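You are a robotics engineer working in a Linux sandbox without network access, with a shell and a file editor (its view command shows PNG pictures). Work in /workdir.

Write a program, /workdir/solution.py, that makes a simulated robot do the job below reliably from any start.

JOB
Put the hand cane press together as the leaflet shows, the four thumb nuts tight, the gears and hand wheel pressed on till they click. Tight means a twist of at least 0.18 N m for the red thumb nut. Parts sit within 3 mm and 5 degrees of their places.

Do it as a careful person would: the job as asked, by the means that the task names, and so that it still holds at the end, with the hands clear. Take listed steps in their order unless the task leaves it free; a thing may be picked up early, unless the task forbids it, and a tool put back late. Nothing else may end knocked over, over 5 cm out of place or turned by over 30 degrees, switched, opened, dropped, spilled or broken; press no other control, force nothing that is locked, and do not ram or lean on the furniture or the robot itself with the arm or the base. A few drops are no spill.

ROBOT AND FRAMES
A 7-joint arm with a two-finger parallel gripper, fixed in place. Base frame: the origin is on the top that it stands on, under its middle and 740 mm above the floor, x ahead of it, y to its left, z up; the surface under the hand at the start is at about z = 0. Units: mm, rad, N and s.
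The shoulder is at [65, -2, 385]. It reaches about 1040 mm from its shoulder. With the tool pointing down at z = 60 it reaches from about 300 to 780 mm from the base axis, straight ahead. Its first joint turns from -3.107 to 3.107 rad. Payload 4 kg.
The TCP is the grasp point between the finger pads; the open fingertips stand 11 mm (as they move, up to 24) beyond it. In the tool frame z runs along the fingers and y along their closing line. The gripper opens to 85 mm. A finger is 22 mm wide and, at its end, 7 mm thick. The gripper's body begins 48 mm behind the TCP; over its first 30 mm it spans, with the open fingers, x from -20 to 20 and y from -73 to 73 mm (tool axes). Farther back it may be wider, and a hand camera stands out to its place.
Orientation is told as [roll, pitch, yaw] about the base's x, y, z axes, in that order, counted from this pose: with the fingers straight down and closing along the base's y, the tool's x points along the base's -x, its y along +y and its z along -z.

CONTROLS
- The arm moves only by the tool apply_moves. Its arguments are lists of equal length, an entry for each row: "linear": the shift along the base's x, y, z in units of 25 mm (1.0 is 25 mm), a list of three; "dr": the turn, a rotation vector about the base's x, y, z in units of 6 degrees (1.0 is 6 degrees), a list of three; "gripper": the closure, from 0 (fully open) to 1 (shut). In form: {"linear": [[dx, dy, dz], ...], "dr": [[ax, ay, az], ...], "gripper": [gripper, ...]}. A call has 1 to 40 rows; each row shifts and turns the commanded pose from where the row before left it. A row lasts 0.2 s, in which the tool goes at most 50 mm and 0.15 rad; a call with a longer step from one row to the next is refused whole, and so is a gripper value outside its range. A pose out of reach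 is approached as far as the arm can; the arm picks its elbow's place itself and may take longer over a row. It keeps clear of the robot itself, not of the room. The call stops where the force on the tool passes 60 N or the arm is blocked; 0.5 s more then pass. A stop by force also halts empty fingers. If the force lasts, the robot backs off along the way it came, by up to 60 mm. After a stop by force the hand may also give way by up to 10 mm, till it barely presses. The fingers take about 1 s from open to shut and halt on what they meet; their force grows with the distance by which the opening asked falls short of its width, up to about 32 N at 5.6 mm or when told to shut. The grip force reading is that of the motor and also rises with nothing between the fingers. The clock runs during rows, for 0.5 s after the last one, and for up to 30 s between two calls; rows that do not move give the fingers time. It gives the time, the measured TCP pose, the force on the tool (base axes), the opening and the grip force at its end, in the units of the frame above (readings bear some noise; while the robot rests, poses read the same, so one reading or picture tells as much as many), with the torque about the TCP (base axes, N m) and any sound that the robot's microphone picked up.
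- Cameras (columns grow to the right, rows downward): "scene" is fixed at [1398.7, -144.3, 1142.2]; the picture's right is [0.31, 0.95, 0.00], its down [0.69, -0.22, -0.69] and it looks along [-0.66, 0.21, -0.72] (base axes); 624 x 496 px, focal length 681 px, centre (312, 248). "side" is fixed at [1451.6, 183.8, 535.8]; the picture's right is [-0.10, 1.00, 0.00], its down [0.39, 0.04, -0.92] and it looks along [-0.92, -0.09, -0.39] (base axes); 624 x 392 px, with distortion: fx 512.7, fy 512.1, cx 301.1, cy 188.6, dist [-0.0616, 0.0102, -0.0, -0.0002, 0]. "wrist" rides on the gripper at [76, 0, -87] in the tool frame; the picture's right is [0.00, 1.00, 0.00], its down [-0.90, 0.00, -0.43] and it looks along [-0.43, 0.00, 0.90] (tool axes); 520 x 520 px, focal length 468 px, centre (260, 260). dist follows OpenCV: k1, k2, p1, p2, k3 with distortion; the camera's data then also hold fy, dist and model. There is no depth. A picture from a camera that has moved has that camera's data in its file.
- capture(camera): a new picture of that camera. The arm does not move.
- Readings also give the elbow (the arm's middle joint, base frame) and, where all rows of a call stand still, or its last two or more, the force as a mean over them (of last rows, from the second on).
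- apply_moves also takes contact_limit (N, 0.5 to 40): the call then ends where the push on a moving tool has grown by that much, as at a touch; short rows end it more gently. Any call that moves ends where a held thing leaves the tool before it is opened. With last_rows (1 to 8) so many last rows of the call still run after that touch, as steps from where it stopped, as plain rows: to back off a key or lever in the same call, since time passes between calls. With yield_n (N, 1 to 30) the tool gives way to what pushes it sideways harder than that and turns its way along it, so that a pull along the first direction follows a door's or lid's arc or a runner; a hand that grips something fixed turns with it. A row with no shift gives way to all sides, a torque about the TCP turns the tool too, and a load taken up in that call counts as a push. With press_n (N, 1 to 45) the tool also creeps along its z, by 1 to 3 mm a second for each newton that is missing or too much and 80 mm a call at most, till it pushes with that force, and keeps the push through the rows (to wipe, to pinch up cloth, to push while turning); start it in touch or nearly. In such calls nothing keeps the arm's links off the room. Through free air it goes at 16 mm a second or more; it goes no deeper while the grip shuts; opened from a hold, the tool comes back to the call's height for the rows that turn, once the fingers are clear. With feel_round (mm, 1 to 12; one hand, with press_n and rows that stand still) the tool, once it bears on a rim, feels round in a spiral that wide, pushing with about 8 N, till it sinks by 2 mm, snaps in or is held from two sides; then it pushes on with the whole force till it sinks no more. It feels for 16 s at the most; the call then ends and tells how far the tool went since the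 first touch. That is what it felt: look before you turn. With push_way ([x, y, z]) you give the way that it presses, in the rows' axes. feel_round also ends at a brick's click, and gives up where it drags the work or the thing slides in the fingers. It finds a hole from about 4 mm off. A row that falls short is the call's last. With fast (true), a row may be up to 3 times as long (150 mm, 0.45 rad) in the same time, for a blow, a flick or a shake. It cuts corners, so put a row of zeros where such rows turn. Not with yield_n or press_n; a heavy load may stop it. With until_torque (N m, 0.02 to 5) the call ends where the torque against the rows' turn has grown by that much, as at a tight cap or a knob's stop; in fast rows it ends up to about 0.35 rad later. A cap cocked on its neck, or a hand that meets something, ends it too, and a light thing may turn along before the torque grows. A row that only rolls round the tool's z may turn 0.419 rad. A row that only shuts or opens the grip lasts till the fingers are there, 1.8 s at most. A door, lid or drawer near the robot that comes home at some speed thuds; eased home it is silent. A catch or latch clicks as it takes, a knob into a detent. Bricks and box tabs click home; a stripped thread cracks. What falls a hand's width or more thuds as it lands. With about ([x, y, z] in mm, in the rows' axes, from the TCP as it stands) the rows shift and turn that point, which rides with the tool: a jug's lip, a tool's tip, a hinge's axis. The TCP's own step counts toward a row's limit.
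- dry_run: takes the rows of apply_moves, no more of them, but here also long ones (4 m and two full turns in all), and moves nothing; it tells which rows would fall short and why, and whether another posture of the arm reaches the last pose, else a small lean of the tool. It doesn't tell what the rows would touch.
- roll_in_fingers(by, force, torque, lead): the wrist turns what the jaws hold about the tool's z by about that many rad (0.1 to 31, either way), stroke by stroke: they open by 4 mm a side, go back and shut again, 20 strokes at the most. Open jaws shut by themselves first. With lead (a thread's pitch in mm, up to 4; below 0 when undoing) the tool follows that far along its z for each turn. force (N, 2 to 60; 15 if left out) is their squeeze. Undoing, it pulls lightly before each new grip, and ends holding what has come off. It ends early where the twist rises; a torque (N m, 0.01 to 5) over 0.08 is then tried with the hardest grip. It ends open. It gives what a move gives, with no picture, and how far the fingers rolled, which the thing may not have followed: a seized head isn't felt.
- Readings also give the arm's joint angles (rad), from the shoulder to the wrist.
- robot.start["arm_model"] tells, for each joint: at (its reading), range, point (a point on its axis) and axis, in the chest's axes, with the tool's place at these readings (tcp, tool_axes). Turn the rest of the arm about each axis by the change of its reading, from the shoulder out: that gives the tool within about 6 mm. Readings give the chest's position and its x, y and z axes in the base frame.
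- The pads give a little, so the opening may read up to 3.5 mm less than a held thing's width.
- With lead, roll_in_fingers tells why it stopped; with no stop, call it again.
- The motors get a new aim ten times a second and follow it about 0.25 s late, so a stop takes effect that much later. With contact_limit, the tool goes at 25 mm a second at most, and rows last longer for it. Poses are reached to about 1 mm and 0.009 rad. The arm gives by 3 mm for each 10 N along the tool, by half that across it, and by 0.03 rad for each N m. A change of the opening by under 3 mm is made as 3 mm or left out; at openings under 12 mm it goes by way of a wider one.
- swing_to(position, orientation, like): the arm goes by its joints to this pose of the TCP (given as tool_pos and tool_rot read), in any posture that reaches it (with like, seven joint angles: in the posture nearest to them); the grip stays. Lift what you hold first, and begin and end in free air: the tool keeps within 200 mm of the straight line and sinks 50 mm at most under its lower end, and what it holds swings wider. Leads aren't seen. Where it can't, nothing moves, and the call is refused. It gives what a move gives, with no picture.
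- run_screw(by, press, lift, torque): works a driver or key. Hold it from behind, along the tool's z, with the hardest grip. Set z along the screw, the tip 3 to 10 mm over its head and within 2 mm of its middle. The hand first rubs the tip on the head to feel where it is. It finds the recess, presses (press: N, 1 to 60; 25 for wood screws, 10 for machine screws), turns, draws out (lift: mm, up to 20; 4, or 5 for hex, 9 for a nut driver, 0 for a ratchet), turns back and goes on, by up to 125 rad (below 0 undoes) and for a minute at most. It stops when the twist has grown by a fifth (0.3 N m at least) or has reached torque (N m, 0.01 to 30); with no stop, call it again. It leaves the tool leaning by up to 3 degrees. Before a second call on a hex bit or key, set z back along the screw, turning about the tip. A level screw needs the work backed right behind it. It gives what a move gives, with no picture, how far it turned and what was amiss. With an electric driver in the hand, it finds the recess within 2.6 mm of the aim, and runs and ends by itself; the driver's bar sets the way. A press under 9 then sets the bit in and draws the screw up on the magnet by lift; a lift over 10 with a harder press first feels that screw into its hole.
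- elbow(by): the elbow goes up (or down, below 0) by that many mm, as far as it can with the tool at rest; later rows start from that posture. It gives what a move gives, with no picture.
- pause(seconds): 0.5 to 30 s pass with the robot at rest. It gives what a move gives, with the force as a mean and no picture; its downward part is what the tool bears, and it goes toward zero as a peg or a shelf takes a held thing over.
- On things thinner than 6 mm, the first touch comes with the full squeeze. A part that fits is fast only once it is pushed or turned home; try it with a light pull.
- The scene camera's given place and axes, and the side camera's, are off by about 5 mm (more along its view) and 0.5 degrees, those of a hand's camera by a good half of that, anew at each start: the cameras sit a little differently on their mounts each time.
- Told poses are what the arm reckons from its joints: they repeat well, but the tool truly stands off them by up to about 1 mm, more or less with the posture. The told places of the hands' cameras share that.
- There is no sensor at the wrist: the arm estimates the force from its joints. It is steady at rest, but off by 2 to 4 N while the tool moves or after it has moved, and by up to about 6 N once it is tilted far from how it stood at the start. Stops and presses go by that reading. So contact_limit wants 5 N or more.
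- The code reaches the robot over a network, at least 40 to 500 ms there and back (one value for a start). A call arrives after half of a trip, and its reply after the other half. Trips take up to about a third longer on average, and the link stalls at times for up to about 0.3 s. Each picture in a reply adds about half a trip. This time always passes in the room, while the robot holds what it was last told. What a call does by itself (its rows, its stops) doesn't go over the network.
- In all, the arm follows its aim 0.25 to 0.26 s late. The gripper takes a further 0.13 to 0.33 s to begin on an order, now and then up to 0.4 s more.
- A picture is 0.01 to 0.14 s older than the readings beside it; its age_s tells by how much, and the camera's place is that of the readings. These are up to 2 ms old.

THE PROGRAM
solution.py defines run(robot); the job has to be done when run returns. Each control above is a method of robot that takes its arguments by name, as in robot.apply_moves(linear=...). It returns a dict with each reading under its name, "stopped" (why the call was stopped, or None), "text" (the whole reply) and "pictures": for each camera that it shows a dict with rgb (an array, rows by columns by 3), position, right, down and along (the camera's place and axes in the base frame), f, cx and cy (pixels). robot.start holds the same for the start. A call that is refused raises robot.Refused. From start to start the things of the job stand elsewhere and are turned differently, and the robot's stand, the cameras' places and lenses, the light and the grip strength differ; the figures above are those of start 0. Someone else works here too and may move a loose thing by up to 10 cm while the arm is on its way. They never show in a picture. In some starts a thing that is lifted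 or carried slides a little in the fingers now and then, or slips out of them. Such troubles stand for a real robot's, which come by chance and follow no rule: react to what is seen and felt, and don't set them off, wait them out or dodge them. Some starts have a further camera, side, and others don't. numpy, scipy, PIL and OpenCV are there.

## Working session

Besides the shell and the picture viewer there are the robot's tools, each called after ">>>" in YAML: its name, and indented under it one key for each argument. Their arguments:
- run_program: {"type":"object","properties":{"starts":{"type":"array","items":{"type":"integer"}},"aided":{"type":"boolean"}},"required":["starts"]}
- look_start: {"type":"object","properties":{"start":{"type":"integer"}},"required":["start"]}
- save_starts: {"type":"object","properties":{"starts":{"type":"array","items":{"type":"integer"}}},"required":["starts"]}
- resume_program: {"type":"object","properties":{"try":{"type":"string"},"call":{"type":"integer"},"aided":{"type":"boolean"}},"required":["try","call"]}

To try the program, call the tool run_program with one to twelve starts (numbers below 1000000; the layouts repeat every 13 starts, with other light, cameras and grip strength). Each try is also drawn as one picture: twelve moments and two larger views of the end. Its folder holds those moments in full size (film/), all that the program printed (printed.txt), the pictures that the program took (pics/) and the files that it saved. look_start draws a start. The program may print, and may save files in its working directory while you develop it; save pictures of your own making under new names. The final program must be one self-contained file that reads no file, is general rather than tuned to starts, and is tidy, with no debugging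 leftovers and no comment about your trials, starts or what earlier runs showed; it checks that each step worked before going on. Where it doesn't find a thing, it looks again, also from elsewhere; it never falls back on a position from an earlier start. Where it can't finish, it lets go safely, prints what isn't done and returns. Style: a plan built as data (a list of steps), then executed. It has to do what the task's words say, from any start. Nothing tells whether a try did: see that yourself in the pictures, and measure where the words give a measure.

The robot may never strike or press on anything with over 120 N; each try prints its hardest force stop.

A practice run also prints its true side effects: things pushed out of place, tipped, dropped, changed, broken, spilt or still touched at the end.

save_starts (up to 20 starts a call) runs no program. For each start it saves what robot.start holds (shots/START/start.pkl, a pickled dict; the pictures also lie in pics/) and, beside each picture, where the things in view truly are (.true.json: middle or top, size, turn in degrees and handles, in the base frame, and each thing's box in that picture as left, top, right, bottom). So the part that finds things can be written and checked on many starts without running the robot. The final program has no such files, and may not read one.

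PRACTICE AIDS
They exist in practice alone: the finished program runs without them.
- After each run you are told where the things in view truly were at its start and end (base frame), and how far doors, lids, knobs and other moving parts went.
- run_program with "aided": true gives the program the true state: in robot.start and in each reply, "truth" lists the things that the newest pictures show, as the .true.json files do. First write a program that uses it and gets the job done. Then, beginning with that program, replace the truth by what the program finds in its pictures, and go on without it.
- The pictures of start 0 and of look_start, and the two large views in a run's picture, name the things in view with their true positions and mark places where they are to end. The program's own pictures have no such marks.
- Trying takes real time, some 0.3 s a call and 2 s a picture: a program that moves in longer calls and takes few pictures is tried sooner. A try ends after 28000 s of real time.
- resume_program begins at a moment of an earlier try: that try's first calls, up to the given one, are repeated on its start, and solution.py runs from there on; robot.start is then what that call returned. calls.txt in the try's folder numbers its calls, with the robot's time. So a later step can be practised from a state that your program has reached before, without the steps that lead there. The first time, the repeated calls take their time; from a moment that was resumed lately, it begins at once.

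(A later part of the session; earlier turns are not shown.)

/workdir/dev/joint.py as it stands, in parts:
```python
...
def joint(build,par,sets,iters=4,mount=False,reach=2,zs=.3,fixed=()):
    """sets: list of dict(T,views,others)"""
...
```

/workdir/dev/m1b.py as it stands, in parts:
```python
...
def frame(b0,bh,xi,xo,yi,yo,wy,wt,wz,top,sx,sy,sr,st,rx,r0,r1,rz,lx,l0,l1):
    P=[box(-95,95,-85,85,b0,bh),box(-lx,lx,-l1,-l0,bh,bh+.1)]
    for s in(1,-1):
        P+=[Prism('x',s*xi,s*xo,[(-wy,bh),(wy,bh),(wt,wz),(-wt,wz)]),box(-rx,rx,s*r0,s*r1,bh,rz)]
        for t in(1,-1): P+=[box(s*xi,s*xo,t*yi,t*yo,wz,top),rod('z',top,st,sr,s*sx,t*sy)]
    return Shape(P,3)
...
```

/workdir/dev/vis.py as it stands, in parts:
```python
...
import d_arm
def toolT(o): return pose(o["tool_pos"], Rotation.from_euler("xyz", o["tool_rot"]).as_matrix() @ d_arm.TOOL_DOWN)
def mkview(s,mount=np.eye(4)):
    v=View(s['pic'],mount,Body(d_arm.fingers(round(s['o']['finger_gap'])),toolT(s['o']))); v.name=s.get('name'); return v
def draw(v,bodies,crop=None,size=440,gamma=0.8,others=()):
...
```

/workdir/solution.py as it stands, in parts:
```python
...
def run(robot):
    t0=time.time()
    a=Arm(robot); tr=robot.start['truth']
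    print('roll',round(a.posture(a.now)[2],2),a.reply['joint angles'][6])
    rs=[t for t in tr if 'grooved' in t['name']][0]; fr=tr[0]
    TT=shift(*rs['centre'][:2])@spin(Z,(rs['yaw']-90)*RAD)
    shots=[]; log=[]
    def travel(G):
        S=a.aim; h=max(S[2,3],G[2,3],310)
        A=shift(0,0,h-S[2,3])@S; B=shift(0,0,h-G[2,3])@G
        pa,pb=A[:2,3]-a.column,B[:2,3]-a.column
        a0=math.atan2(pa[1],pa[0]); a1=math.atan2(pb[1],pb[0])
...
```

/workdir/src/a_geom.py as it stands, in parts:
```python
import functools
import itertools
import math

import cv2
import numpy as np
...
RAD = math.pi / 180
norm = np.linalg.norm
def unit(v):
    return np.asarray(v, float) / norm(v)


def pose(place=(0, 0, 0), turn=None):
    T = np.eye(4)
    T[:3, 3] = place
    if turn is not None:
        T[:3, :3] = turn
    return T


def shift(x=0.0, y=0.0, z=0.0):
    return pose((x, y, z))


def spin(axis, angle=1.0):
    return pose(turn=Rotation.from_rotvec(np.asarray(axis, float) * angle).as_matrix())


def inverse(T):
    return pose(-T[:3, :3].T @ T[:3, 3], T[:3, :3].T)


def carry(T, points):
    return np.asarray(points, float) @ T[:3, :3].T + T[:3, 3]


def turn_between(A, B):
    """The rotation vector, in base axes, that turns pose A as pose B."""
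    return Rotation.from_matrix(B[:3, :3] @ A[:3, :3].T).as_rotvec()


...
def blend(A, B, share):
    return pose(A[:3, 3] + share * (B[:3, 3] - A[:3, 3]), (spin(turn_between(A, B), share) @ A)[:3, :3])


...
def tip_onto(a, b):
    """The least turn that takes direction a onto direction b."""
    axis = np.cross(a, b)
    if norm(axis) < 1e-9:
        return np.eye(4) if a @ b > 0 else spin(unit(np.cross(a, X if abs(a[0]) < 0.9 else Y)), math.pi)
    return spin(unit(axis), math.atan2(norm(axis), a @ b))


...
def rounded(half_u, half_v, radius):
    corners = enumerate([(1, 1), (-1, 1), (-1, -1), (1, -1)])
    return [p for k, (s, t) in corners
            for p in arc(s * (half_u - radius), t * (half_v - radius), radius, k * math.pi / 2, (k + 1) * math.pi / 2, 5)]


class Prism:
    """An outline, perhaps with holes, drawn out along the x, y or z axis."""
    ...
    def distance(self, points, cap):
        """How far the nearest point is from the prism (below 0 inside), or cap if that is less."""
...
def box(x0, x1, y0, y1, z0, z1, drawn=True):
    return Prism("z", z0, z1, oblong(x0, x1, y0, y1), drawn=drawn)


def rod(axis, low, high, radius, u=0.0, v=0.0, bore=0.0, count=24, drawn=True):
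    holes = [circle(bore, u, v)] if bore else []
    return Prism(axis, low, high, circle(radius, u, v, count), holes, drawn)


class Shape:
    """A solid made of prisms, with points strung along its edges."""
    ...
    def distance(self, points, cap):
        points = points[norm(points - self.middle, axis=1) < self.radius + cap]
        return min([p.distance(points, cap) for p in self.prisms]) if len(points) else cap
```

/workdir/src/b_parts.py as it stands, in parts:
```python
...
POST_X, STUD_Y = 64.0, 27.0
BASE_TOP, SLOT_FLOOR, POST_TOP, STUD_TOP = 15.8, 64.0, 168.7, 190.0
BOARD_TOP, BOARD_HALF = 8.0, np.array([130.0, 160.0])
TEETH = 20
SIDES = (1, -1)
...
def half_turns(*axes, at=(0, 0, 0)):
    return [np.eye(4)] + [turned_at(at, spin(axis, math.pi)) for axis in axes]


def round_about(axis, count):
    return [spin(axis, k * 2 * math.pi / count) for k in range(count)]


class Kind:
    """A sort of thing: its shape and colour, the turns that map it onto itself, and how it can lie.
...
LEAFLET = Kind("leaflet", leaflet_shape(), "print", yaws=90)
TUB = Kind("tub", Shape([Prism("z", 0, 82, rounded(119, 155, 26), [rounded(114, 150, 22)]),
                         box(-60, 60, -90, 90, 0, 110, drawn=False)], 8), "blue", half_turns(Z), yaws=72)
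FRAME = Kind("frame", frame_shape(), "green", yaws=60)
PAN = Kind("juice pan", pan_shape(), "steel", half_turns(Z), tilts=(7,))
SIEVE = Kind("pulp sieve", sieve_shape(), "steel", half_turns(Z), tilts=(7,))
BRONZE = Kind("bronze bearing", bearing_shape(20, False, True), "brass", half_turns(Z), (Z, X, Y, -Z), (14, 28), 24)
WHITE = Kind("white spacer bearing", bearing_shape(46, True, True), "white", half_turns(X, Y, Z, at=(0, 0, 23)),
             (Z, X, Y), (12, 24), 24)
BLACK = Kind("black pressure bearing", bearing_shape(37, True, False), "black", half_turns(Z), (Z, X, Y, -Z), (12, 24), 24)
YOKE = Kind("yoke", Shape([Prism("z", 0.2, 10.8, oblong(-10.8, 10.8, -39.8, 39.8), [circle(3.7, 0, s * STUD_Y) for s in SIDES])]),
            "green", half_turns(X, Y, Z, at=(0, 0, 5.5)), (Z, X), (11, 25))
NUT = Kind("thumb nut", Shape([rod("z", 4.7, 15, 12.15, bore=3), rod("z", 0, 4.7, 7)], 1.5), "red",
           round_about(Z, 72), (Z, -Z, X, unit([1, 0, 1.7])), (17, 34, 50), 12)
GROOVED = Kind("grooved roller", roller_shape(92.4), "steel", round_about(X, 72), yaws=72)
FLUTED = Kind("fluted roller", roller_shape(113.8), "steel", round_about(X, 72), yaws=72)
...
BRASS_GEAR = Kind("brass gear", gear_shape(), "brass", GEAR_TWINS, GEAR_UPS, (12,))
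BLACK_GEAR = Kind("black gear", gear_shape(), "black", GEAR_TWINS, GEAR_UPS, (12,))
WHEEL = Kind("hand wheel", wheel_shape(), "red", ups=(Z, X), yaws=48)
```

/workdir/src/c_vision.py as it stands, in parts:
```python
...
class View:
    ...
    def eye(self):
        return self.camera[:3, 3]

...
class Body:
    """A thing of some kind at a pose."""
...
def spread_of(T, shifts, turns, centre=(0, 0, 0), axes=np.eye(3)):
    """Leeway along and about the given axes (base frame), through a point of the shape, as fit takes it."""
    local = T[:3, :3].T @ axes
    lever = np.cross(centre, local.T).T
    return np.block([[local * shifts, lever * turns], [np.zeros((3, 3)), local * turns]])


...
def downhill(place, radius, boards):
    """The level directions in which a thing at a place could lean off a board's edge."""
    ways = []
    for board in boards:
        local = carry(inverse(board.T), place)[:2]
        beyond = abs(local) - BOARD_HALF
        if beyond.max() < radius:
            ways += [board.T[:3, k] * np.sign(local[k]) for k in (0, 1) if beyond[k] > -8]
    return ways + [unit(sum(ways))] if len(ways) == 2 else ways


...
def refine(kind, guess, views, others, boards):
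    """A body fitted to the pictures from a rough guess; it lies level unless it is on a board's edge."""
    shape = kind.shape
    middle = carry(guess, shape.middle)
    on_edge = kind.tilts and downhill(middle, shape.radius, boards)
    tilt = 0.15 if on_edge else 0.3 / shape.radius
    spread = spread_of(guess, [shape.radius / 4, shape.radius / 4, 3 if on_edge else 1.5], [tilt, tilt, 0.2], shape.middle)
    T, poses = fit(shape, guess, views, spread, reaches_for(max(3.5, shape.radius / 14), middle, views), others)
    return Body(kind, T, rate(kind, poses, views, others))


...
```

View /workdir/v/a.png

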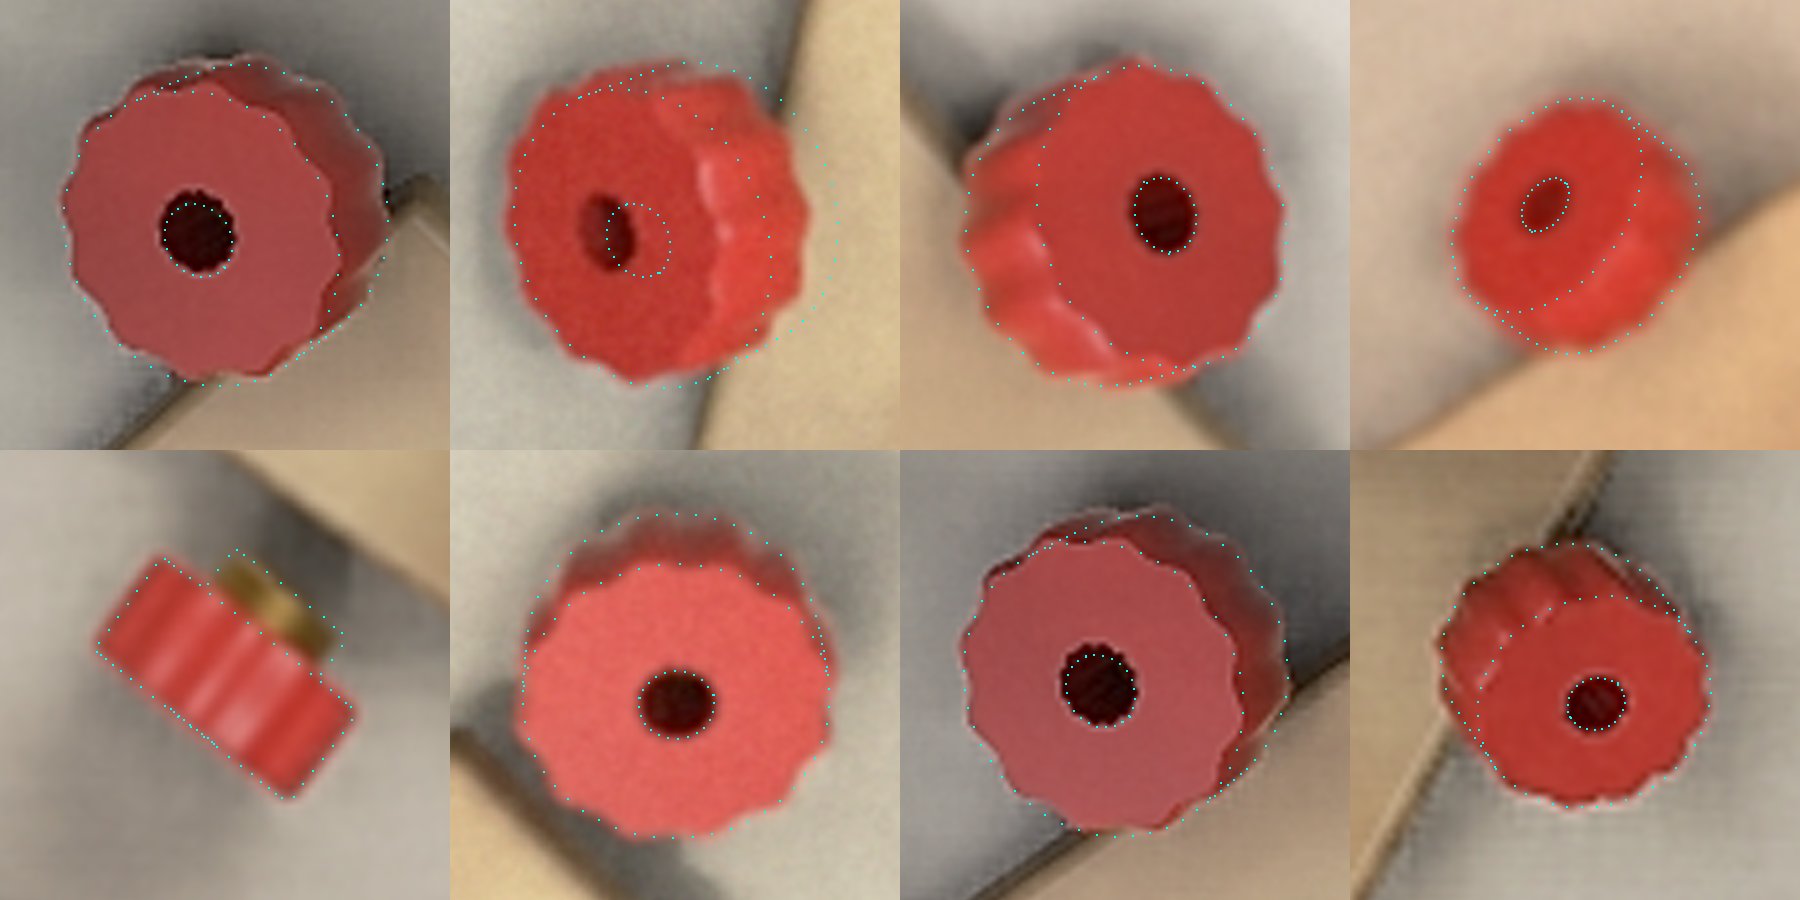

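```bash
cd /workdir
python3 - <<'E'
s=open('src/b_parts.py').read()
s=s.replace("unit([1, 0, 1.7])","unit([1, 0, 1])").replace('''TUB = Kind("tub", Shape([Prism("z", 0, 82, rounded(119, 155, 26), [rounded(114, 150, 22)]),
                         box(-60, 60, -90, 90, 0, 110, drawn=False)], 8), "blue", half_turns(Z), yaws=72)
''','')
s+='''GEAR_RACK = Kind("gear rack", Shape([box(-12, 12, -24, 24, BOARD_TOP, 18)], 3), "wood")
WHEEL_RACK = Kind("wheel rack", Shape([box(-12, 12, -45.5, 45.5, BOARD_TOP, 25.5)], 3), "wood")
RACKS = {BRASS_GEAR: GEAR_RACK, BLACK_GEAR: GEAR_RACK, WHEEL: WHEEL_RACK}
'''
open('src/b_parts.py','w').write(s)
s=open('src/c_vision.py').read()
s=s.replace('''    on_edge = kind.tilts and downhill(middle, shape.radius, boards)
    tilt = 0.15 if on_edge else 0.3 / shape.radius
    spread = spread_of(guess, [shape.radius / 4, shape.radius / 4, 3 if on_edge else 1.5]''','''    leans = kind.tilts and (abs(guess[2, :3]).max() < 0.98 or downhill(middle, shape.radius, boards))
    tilt = 0.15 if leans else 0.3 / shape.radius
    spread = spread_of(guess, [shape.radius / 4, shape.radius / 4, 3 if leans else 1.5]''')
s=s.replace("if beyond.max() < radius:","if beyond.max() < radius + 5:")
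open('src/c_vision.py','w').write(s)
s=open('src/a_geom.py').read()
s=s.replace("import itertools\nimport math\n","import itertools\nimport math\nfrom typing import NamedTuple\n")
open('src/a_geom.py','w').write(s)
E
cat > src/d_arm.py <<'E'
from c_vision import *  # part

# ----------------------------------------------------------------------- arm

OPEN_GAP = 85.0
TOOL_DOWN = np.diag([-1.0, 1.0, -1.0])


def fingertip(gap):
    """How far the fingertips stand beyond the TCP at an opening."""
    return math.sqrt(57 ** 2 - (gap / 2 - 5.2) ** 2) - 32.1


@functools.lru_cache(None)
def fingers(gap):
    """The two fingers at an opening, in tool axes."""
    half, tip, spread = gap / 2, fingertip(gap), gap / OPEN_GAP
    bend = np.array([62 + 7 * spread, -62 - 26 * spread])
    pad = [(half, tip), (half + 7, tip), (half + 14, tip - 9), (half + 14, tip - 36), (half, tip - 38)]
    link = [(half, tip - 38), (half + 14, tip - 36), (half + 31, tip - 42), bend, bend - (4, 8), (30, -98)]
    knuckle = [(half + 2, tip - 50), (half + 14, tip - 50), (19, -82), (7, -82)]
    prisms = [Prism("x", -width, width, [(s * y, z) for y, z in outline])
              for outline, width in ((pad, 11), (link, 14), (knuckle, 19.5)) for s in SIDES]
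    return Kind("fingers", Shape(prisms, 4), "black")


PALM = Kind("palm, camera and wrist", Shape([
    box(-20, 20, -42, 42, -105, -48), rod("z", -260, -103, 39, count=12), rod("z", -355, -260, 52, count=12),
    box(-56, -30, -18, 18, -122, -84), box(33, 80, -47, 47, -170, -143),
    Prism("y", -14, 14, [(-83, 87), (-95, 62), (-118, 36), (-128, 36), (-119, 73), (-107, 99)])], 8), "black")


class Trouble(Exception):
    """A step did not go as planned."""


class Slipped(Trouble):
    """The held thing left the fingers."""


class Posture(NamedTuple):
    spare: float
    bend: float
    roll: float
    elbow: np.ndarray
    wrist: np.ndarray


class Arm:
    """Moves the tool, and keeps both the pose asked for (aim) and the pose reached (now)."""

    def __init__(self, robot):
        self.robot = robot
        self.closure = 0.0
        self.heard = ""
        self.read(robot.start)
        self.aim = self.now
        model = robot.start["arm_model"]
        points = np.array(model["point"]) + robot.start["chest position"]
        self.shoulder = np.r_[points[0, :2], points[1, 2]]
        self.upper, self.lower = norm(points[3] - points[1]), norm(points[5] - points[3])
        self.hand_length = norm(np.subtract(model["tcp"], model["point"][5]))

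    def read(self, reply):
        self.reply = reply
        self.now = pose(reply["tool_pos"], Rotation.from_euler("xyz", reply["tool_rot"]).as_matrix() @ TOOL_DOWN)
        self.force = np.array(reply["ft_force"])
        self.gap = reply["finger_gap"]
        return reply

    def posture(self, T):
        """The arm at a tool pose with its elbow up: reach to spare, bend and roll of the wrist, and so on."""
        wrist = T[:3, 3] - self.hand_length * T[:3, 2]
        span = norm(wrist - self.shoulder)
        way = (wrist - self.shoulder) / span
        along = min(self.upper, (self.upper ** 2 - self.lower ** 2 + span ** 2) / (2 * span))
        side = unit([-way[1], way[0], 0])
        elbow = self.shoulder + along * way + math.sqrt(max(0, self.upper ** 2 - along ** 2)) * np.cross(way, side)
        forearm = unit(wrist - elbow)
        hinge = np.cross(forearm, T[:3, 2])
        bend = math.atan2(norm(hinge), forearm @ T[:3, 2])
        roll = math.atan2(hinge @ T[:3, 0], -hinge @ T[:3, 1])
        spare = min(self.upper + self.lower - span, span - 235, norm(wrist[:2] - self.shoulder[:2]) - 130)
        return Posture(spare, bend if hinge @ side > -0.35 * norm(hinge) else -bend, roll, elbow, wrist)

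    def strain(self, T):
        """How awkward a tool pose is for the arm: 0 at ease, infinite out of reach."""
        spare, bend, roll = self.posture(T)[:3]
        if spare < 6 or not 0.15 < bend < 1.98:
            return math.inf
        return (max(0, 45 - spare) / 20 + max(0, 0.45 - bend) * 6 + max(0, bend - 1.75) * 5
                + max(0, abs(roll) - 2.5) * 4)

    def within_reach(self, T):
        """The pose, drawn in toward the arm's column as far as the arm needs."""
        inward = unit((self.shoulder - self.posture(T).wrist) * (1, 1, 0))
        for _ in range(30):
            if norm(self.posture(T).wrist - self.shoulder) < self.upper + self.lower - 8:
                break
            T = pose(5 * inward) @ T
        return T

    def rows(self, poses):
        steps = list(zip([self.aim, *poses], poses))
        return {"linear": [((b[:3, 3] - a[:3, 3]) / 25).tolist() for a, b in steps],
                "dr": [(turn_between(a, b) / (6 * RAD)).tolist() for a, b in steps],
                "gripper": [self.closure] * len(steps)}

    def follow(self, poses, **options):
        """Runs through the poses; gives None, or why the robot stopped on the way."""
        for k in range(0, len(poses), 40):
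            batch = poses[k:k + 40]
            start = self.aim
            stopped = self.read(self.robot.apply_moves(**self.rows(batch), **options))["stopped"]
            self.aim = batch[-1]
            if stopped and "row's line" in stopped:
                path = [start, *batch]
                self.aim = min((blend(a, b, s) for a, b in zip(path, path[1:]) for s in np.linspace(0, 1, 17)),
                               key=lambda T: norm(T[:3, 3] - self.now[:3, 3]))
            elif stopped or "press_n" in options or "yield_n" in options:
                self.aim = self.now
            if stopped:
                return stopped
        return None

    def line(self, goal, pace=30.0, **options):
        """Goes straight to a pose, by so many mm a row at most."""
        return self.follow(in_steps([self.aim, goal], pace, ease=not options), **options)

    def set_gap(self, gap):
        self.closure = float(np.clip(1 - gap / OPEN_GAP, 0, 1))
        return self.follow([self.aim])

    def sweep(self, start, goal):
        """Poses round the arm's column from start to goal, turning the way that the last joint allows."""
        ends = [complex(*(T[:2, 3] - self.shoulder[:2])) for T in (start, goal)]
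        swing = np.angle(ends[1]) - np.angle(ends[0])
        carried = spin(Z, swing) @ start
        lean = Rotation.from_matrix(tip_onto(carried[:3, 2], goal[:3, 2])[:3, :3]).as_rotvec()
        rest = inverse(spin(lean) @ carried) @ goal
        twist = math.atan2(rest[1, 0], rest[0, 0])
        ways = []
        for angle in (twist, twist - math.copysign(2 * math.pi, twist)):
            poses = []
            for s in np.linspace(0, 1, 13):
                place = ((1 - s) * abs(ends[0]) + s * abs(ends[1])) * np.exp(1j * (np.angle(ends[0]) + s * swing))
                turn = spin(Z, (s - 1) * swing) @ spin(lean, s) @ carried @ spin(Z, s * angle)
                height = (1 - s) * start[2, 3] + s * goal[2, 3]
                poses.append(pose([place.real + self.shoulder[0], place.imag + self.shoulder[1], height], turn[:3, :3]))
            rolls = np.unwrap([self.posture(T).roll for T in poses])
            rolls += 2 * math.pi * round((self.reply["joint angles"][6] - rolls[0]) / (2 * math.pi))
            ways.append((abs(angle) + 100 * max(0, abs(rolls[-1]) - math.pi - 0.02), poses))
        return [self.within_reach(T) for T in min(ways, key=lambda way: way[0])[1]]


def in_steps(corners, pace, ease=True):
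    """Rows along a chain of poses, each no longer than the robot takes; with ease, gentle at both ends."""
    lengths = [max(norm(b[:3, 3] - a[:3, 3]) / pace, norm(turn_between(a, b)) / 0.14, 1e-6)
               for a, b in zip(corners, corners[1:])]
    marks = np.r_[0, np.cumsum(lengths)]
    steps = np.ones(math.ceil(marks[-1]))
    if ease and marks[-1] > 0.4:
        steps = np.r_[0.4, np.ones(max(0, math.ceil(marks[-1] - 0.8))), 0.4]
    places = np.interp(np.cumsum(steps) / steps.sum() * marks[-1], marks, np.arange(len(marks)))
    starts = np.minimum(places.astype(int), len(lengths) - 1)
    return [blend(corners[k], corners[k + 1], place - k) for k, place in zip(starts, places)]
E
cat > src/e_world.py <<'E'
from d_arm import *  # part

# ---------------------------------------------------------------------- grips


class Grip(NamedTuple):
    """A way to hold a part: the tool's pose in the part's axes, and the part's width there."""
    T: np.ndarray
    width: float
    cost: float
    mounts: bool


def grips(point, across, width, toward, depth, angles=(0,), cost=0.0, mounts=True):
    """Grips that close along a line through a point, with the fingertips so far beyond that point."""
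    found = []
    for angle, side in itertools.product(angles, SIDES):
        along = carry(spin(across, angle * RAD), toward)
        T = pose(point, np.c_[np.cross(side * across, along), side * across, along]) @ shift(z=depth - fingertip(width))
        found.append(Grip(T, width, cost + abs(angle) / 25, mounts))
    return found


def block_grips(kind, bite):
    """Grips on a block: from above across its thickness to mount it, and from all round to turn it over."""
    shape = kind.shape
    size = np.ptp(shape.corners, axis=0)
    found = []
    for top in {tuple(twin[:3, 2].round()) for twin in kind.twins}:
        point = shape.middle + np.array(top) * (size[2] / 2 - bite / 2)
        found += grips(point, X, size[0], -np.array(top), bite / 2, (0, -10, 10, -20, 20, -30, 30))
    for k in np.flatnonzero(size < 60):
        across, toward = np.eye(3)[k], np.eye(3)[k - 1]
        for angle, depth in itertools.product(range(0, 360, 15), (0, 5)):
            along = carry(spin(across, angle * RAD), toward)
            reach = min(size / np.maximum(2 * abs(along), 1e-6))
            found += grips(shape.middle - along * max(0, reach - 16), across, size[k], along, depth,
                           cost=1.5 - depth / 10, mounts=False)
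    return found


def nut_grips():
    found = []
    for turn in round_about(Z, 24)[:12]:
        across = carry(turn, Y)
        found += grips(10 * Z, across, 24.6, -Z, 5.5)
        for angle in (*range(15, 180, 15), 180, *range(-15, -180, -15)):
            found += grips(11 * Z, across, 24.6, carry(spin(across, angle * RAD), -Z), 3, cost=1, mounts=False)
    return found


def gear_grips():
    return [grip for turn in round_about(X, 2 * TEETH) for side in SIDES for grip in
            grips(2 * side * X, carry(turn, Y), 48.8, carry(turn @ spin(Y, side * 35 * RAD), -Z), 6, (0, -10, 10, -20, 20))]


def roller_grips(balance):
    return [grip for turn in round_about(X, 24) for grip in
            grips(balance * X, carry(turn, Y), 43.6, carry(turn, -Z), 11, (0, -10, 10, -20, 20, -30, 30))]


LEANS = (0, -12, 12, -24, 24, -36, 36)
GRIPS = {
    PAN: [grip for s in SIDES for grip in grips((0, s * 64.5, 18), X, 20.8, -Z, 7, LEANS)],
    SIEVE: [grip for s in SIDES for grip in grips((0, s * 47, 15), X, 21.4, -Z, 4.5, LEANS)],
    BRONZE: block_grips(BRONZE, 10), WHITE: block_grips(WHITE, 18), BLACK: block_grips(BLACK, 11),
    YOKE: block_grips(YOKE, 8.5), NUT: nut_grips(),
    GROOVED: roller_grips(1.5), FLUTED: roller_grips(3.5),
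    BRASS_GEAR: gear_grips(), BLACK_GEAR: gear_grips(),
    WHEEL: [grip for angle in range(-45, 46, 9) for turn in (0, -15, 15, -30, 30) for grip in
            grips((19.5 + max(0, -angle) / 5, 0, 49.7), carry(spin(X, turn * RAD), Y), 14.8,
                  carry(spin(X, turn * RAD) @ spin(Y, angle * RAD), -Z), 8, cost=abs(angle) / 40 + abs(turn) / 20)],
}


# ---------------------------------------------------------------------- table


def apart(one, other, cap):
    """The distance between two bodies, or cap if that is less."""
    if norm(one.middle - other.middle) > one.kind.shape.radius + other.kind.shape.radius + cap:
        return cap
    between = inverse(one.T) @ other.T
    cap = one.kind.shape.distance(carry(between, other.kind.shape.points), cap)
    return other.kind.shape.distance(carry(inverse(between), one.kind.shape.points), cap)


class Table:
    """What is known to stand on the table. Until it has been surveyed, all below the level counts as taken."""

    def __init__(self):
        self.level = 280.0
        self.frame = None
        self.boards, self.fixtures, self.loose = [], [], []
        self.seated = {}

    def press(self):
        """The frame and the parts seated in it."""
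        return [self.frame, *(Body(body.kind, self.frame.T @ body.T) for body in self.seated.values())] if self.frame else []

    def bodies(self, but=None):
        return [body for body in self.press() + self.fixtures + self.loose if body is not but]

    def room(self, movers, but=None, cap=30.0):
        """The least distance from the moving bodies to anything else, or cap if that is less."""
        cap = min(cap, *(carry(mover.T, mover.kind.shape.corners)[:, 2].min() - self.level for mover in movers))
        for mover, body in itertools.product(movers, self.boards + self.bodies(but)):
            if cap > 0:
                cap = apart(mover, body, cap)
        return cap

    def room_at(self, points, cap):
        return min([cap] + [body.kind.shape.distance(carry(inverse(body.T), points), cap) for body in self.bodies()])

    def free_spots(self, part):
        """Places on the boards where a part can be set down, the roomiest first."""
        radius = part.kind.shape.radius
        others = np.vstack([carry(body.T, body.kind.shape.points[::4]) for body in self.bodies(part)])
        spots = []
        for board in self.boards:
            axes = [np.linspace(-half, half, 7) for half in BOARD_HALF - radius - 12]
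            spots += list(carry(board.T, [(x, y, BOARD_TOP) for x, y in itertools.product(*axes)]))
        free = [norm(others[:, :2] - spot[:2], axis=1).min() - radius for spot in spots]
        worth = [min(room, 70) - 0.15 * abs(norm(spot[:2]) - 520) - 0.03 * norm(spot - part.middle)
                 for spot, room in zip(spots, free)]
        return [spots[k] for k in np.argsort(worth)[::-1] if free[k] > 12]
E
```

```text
(no output)
```

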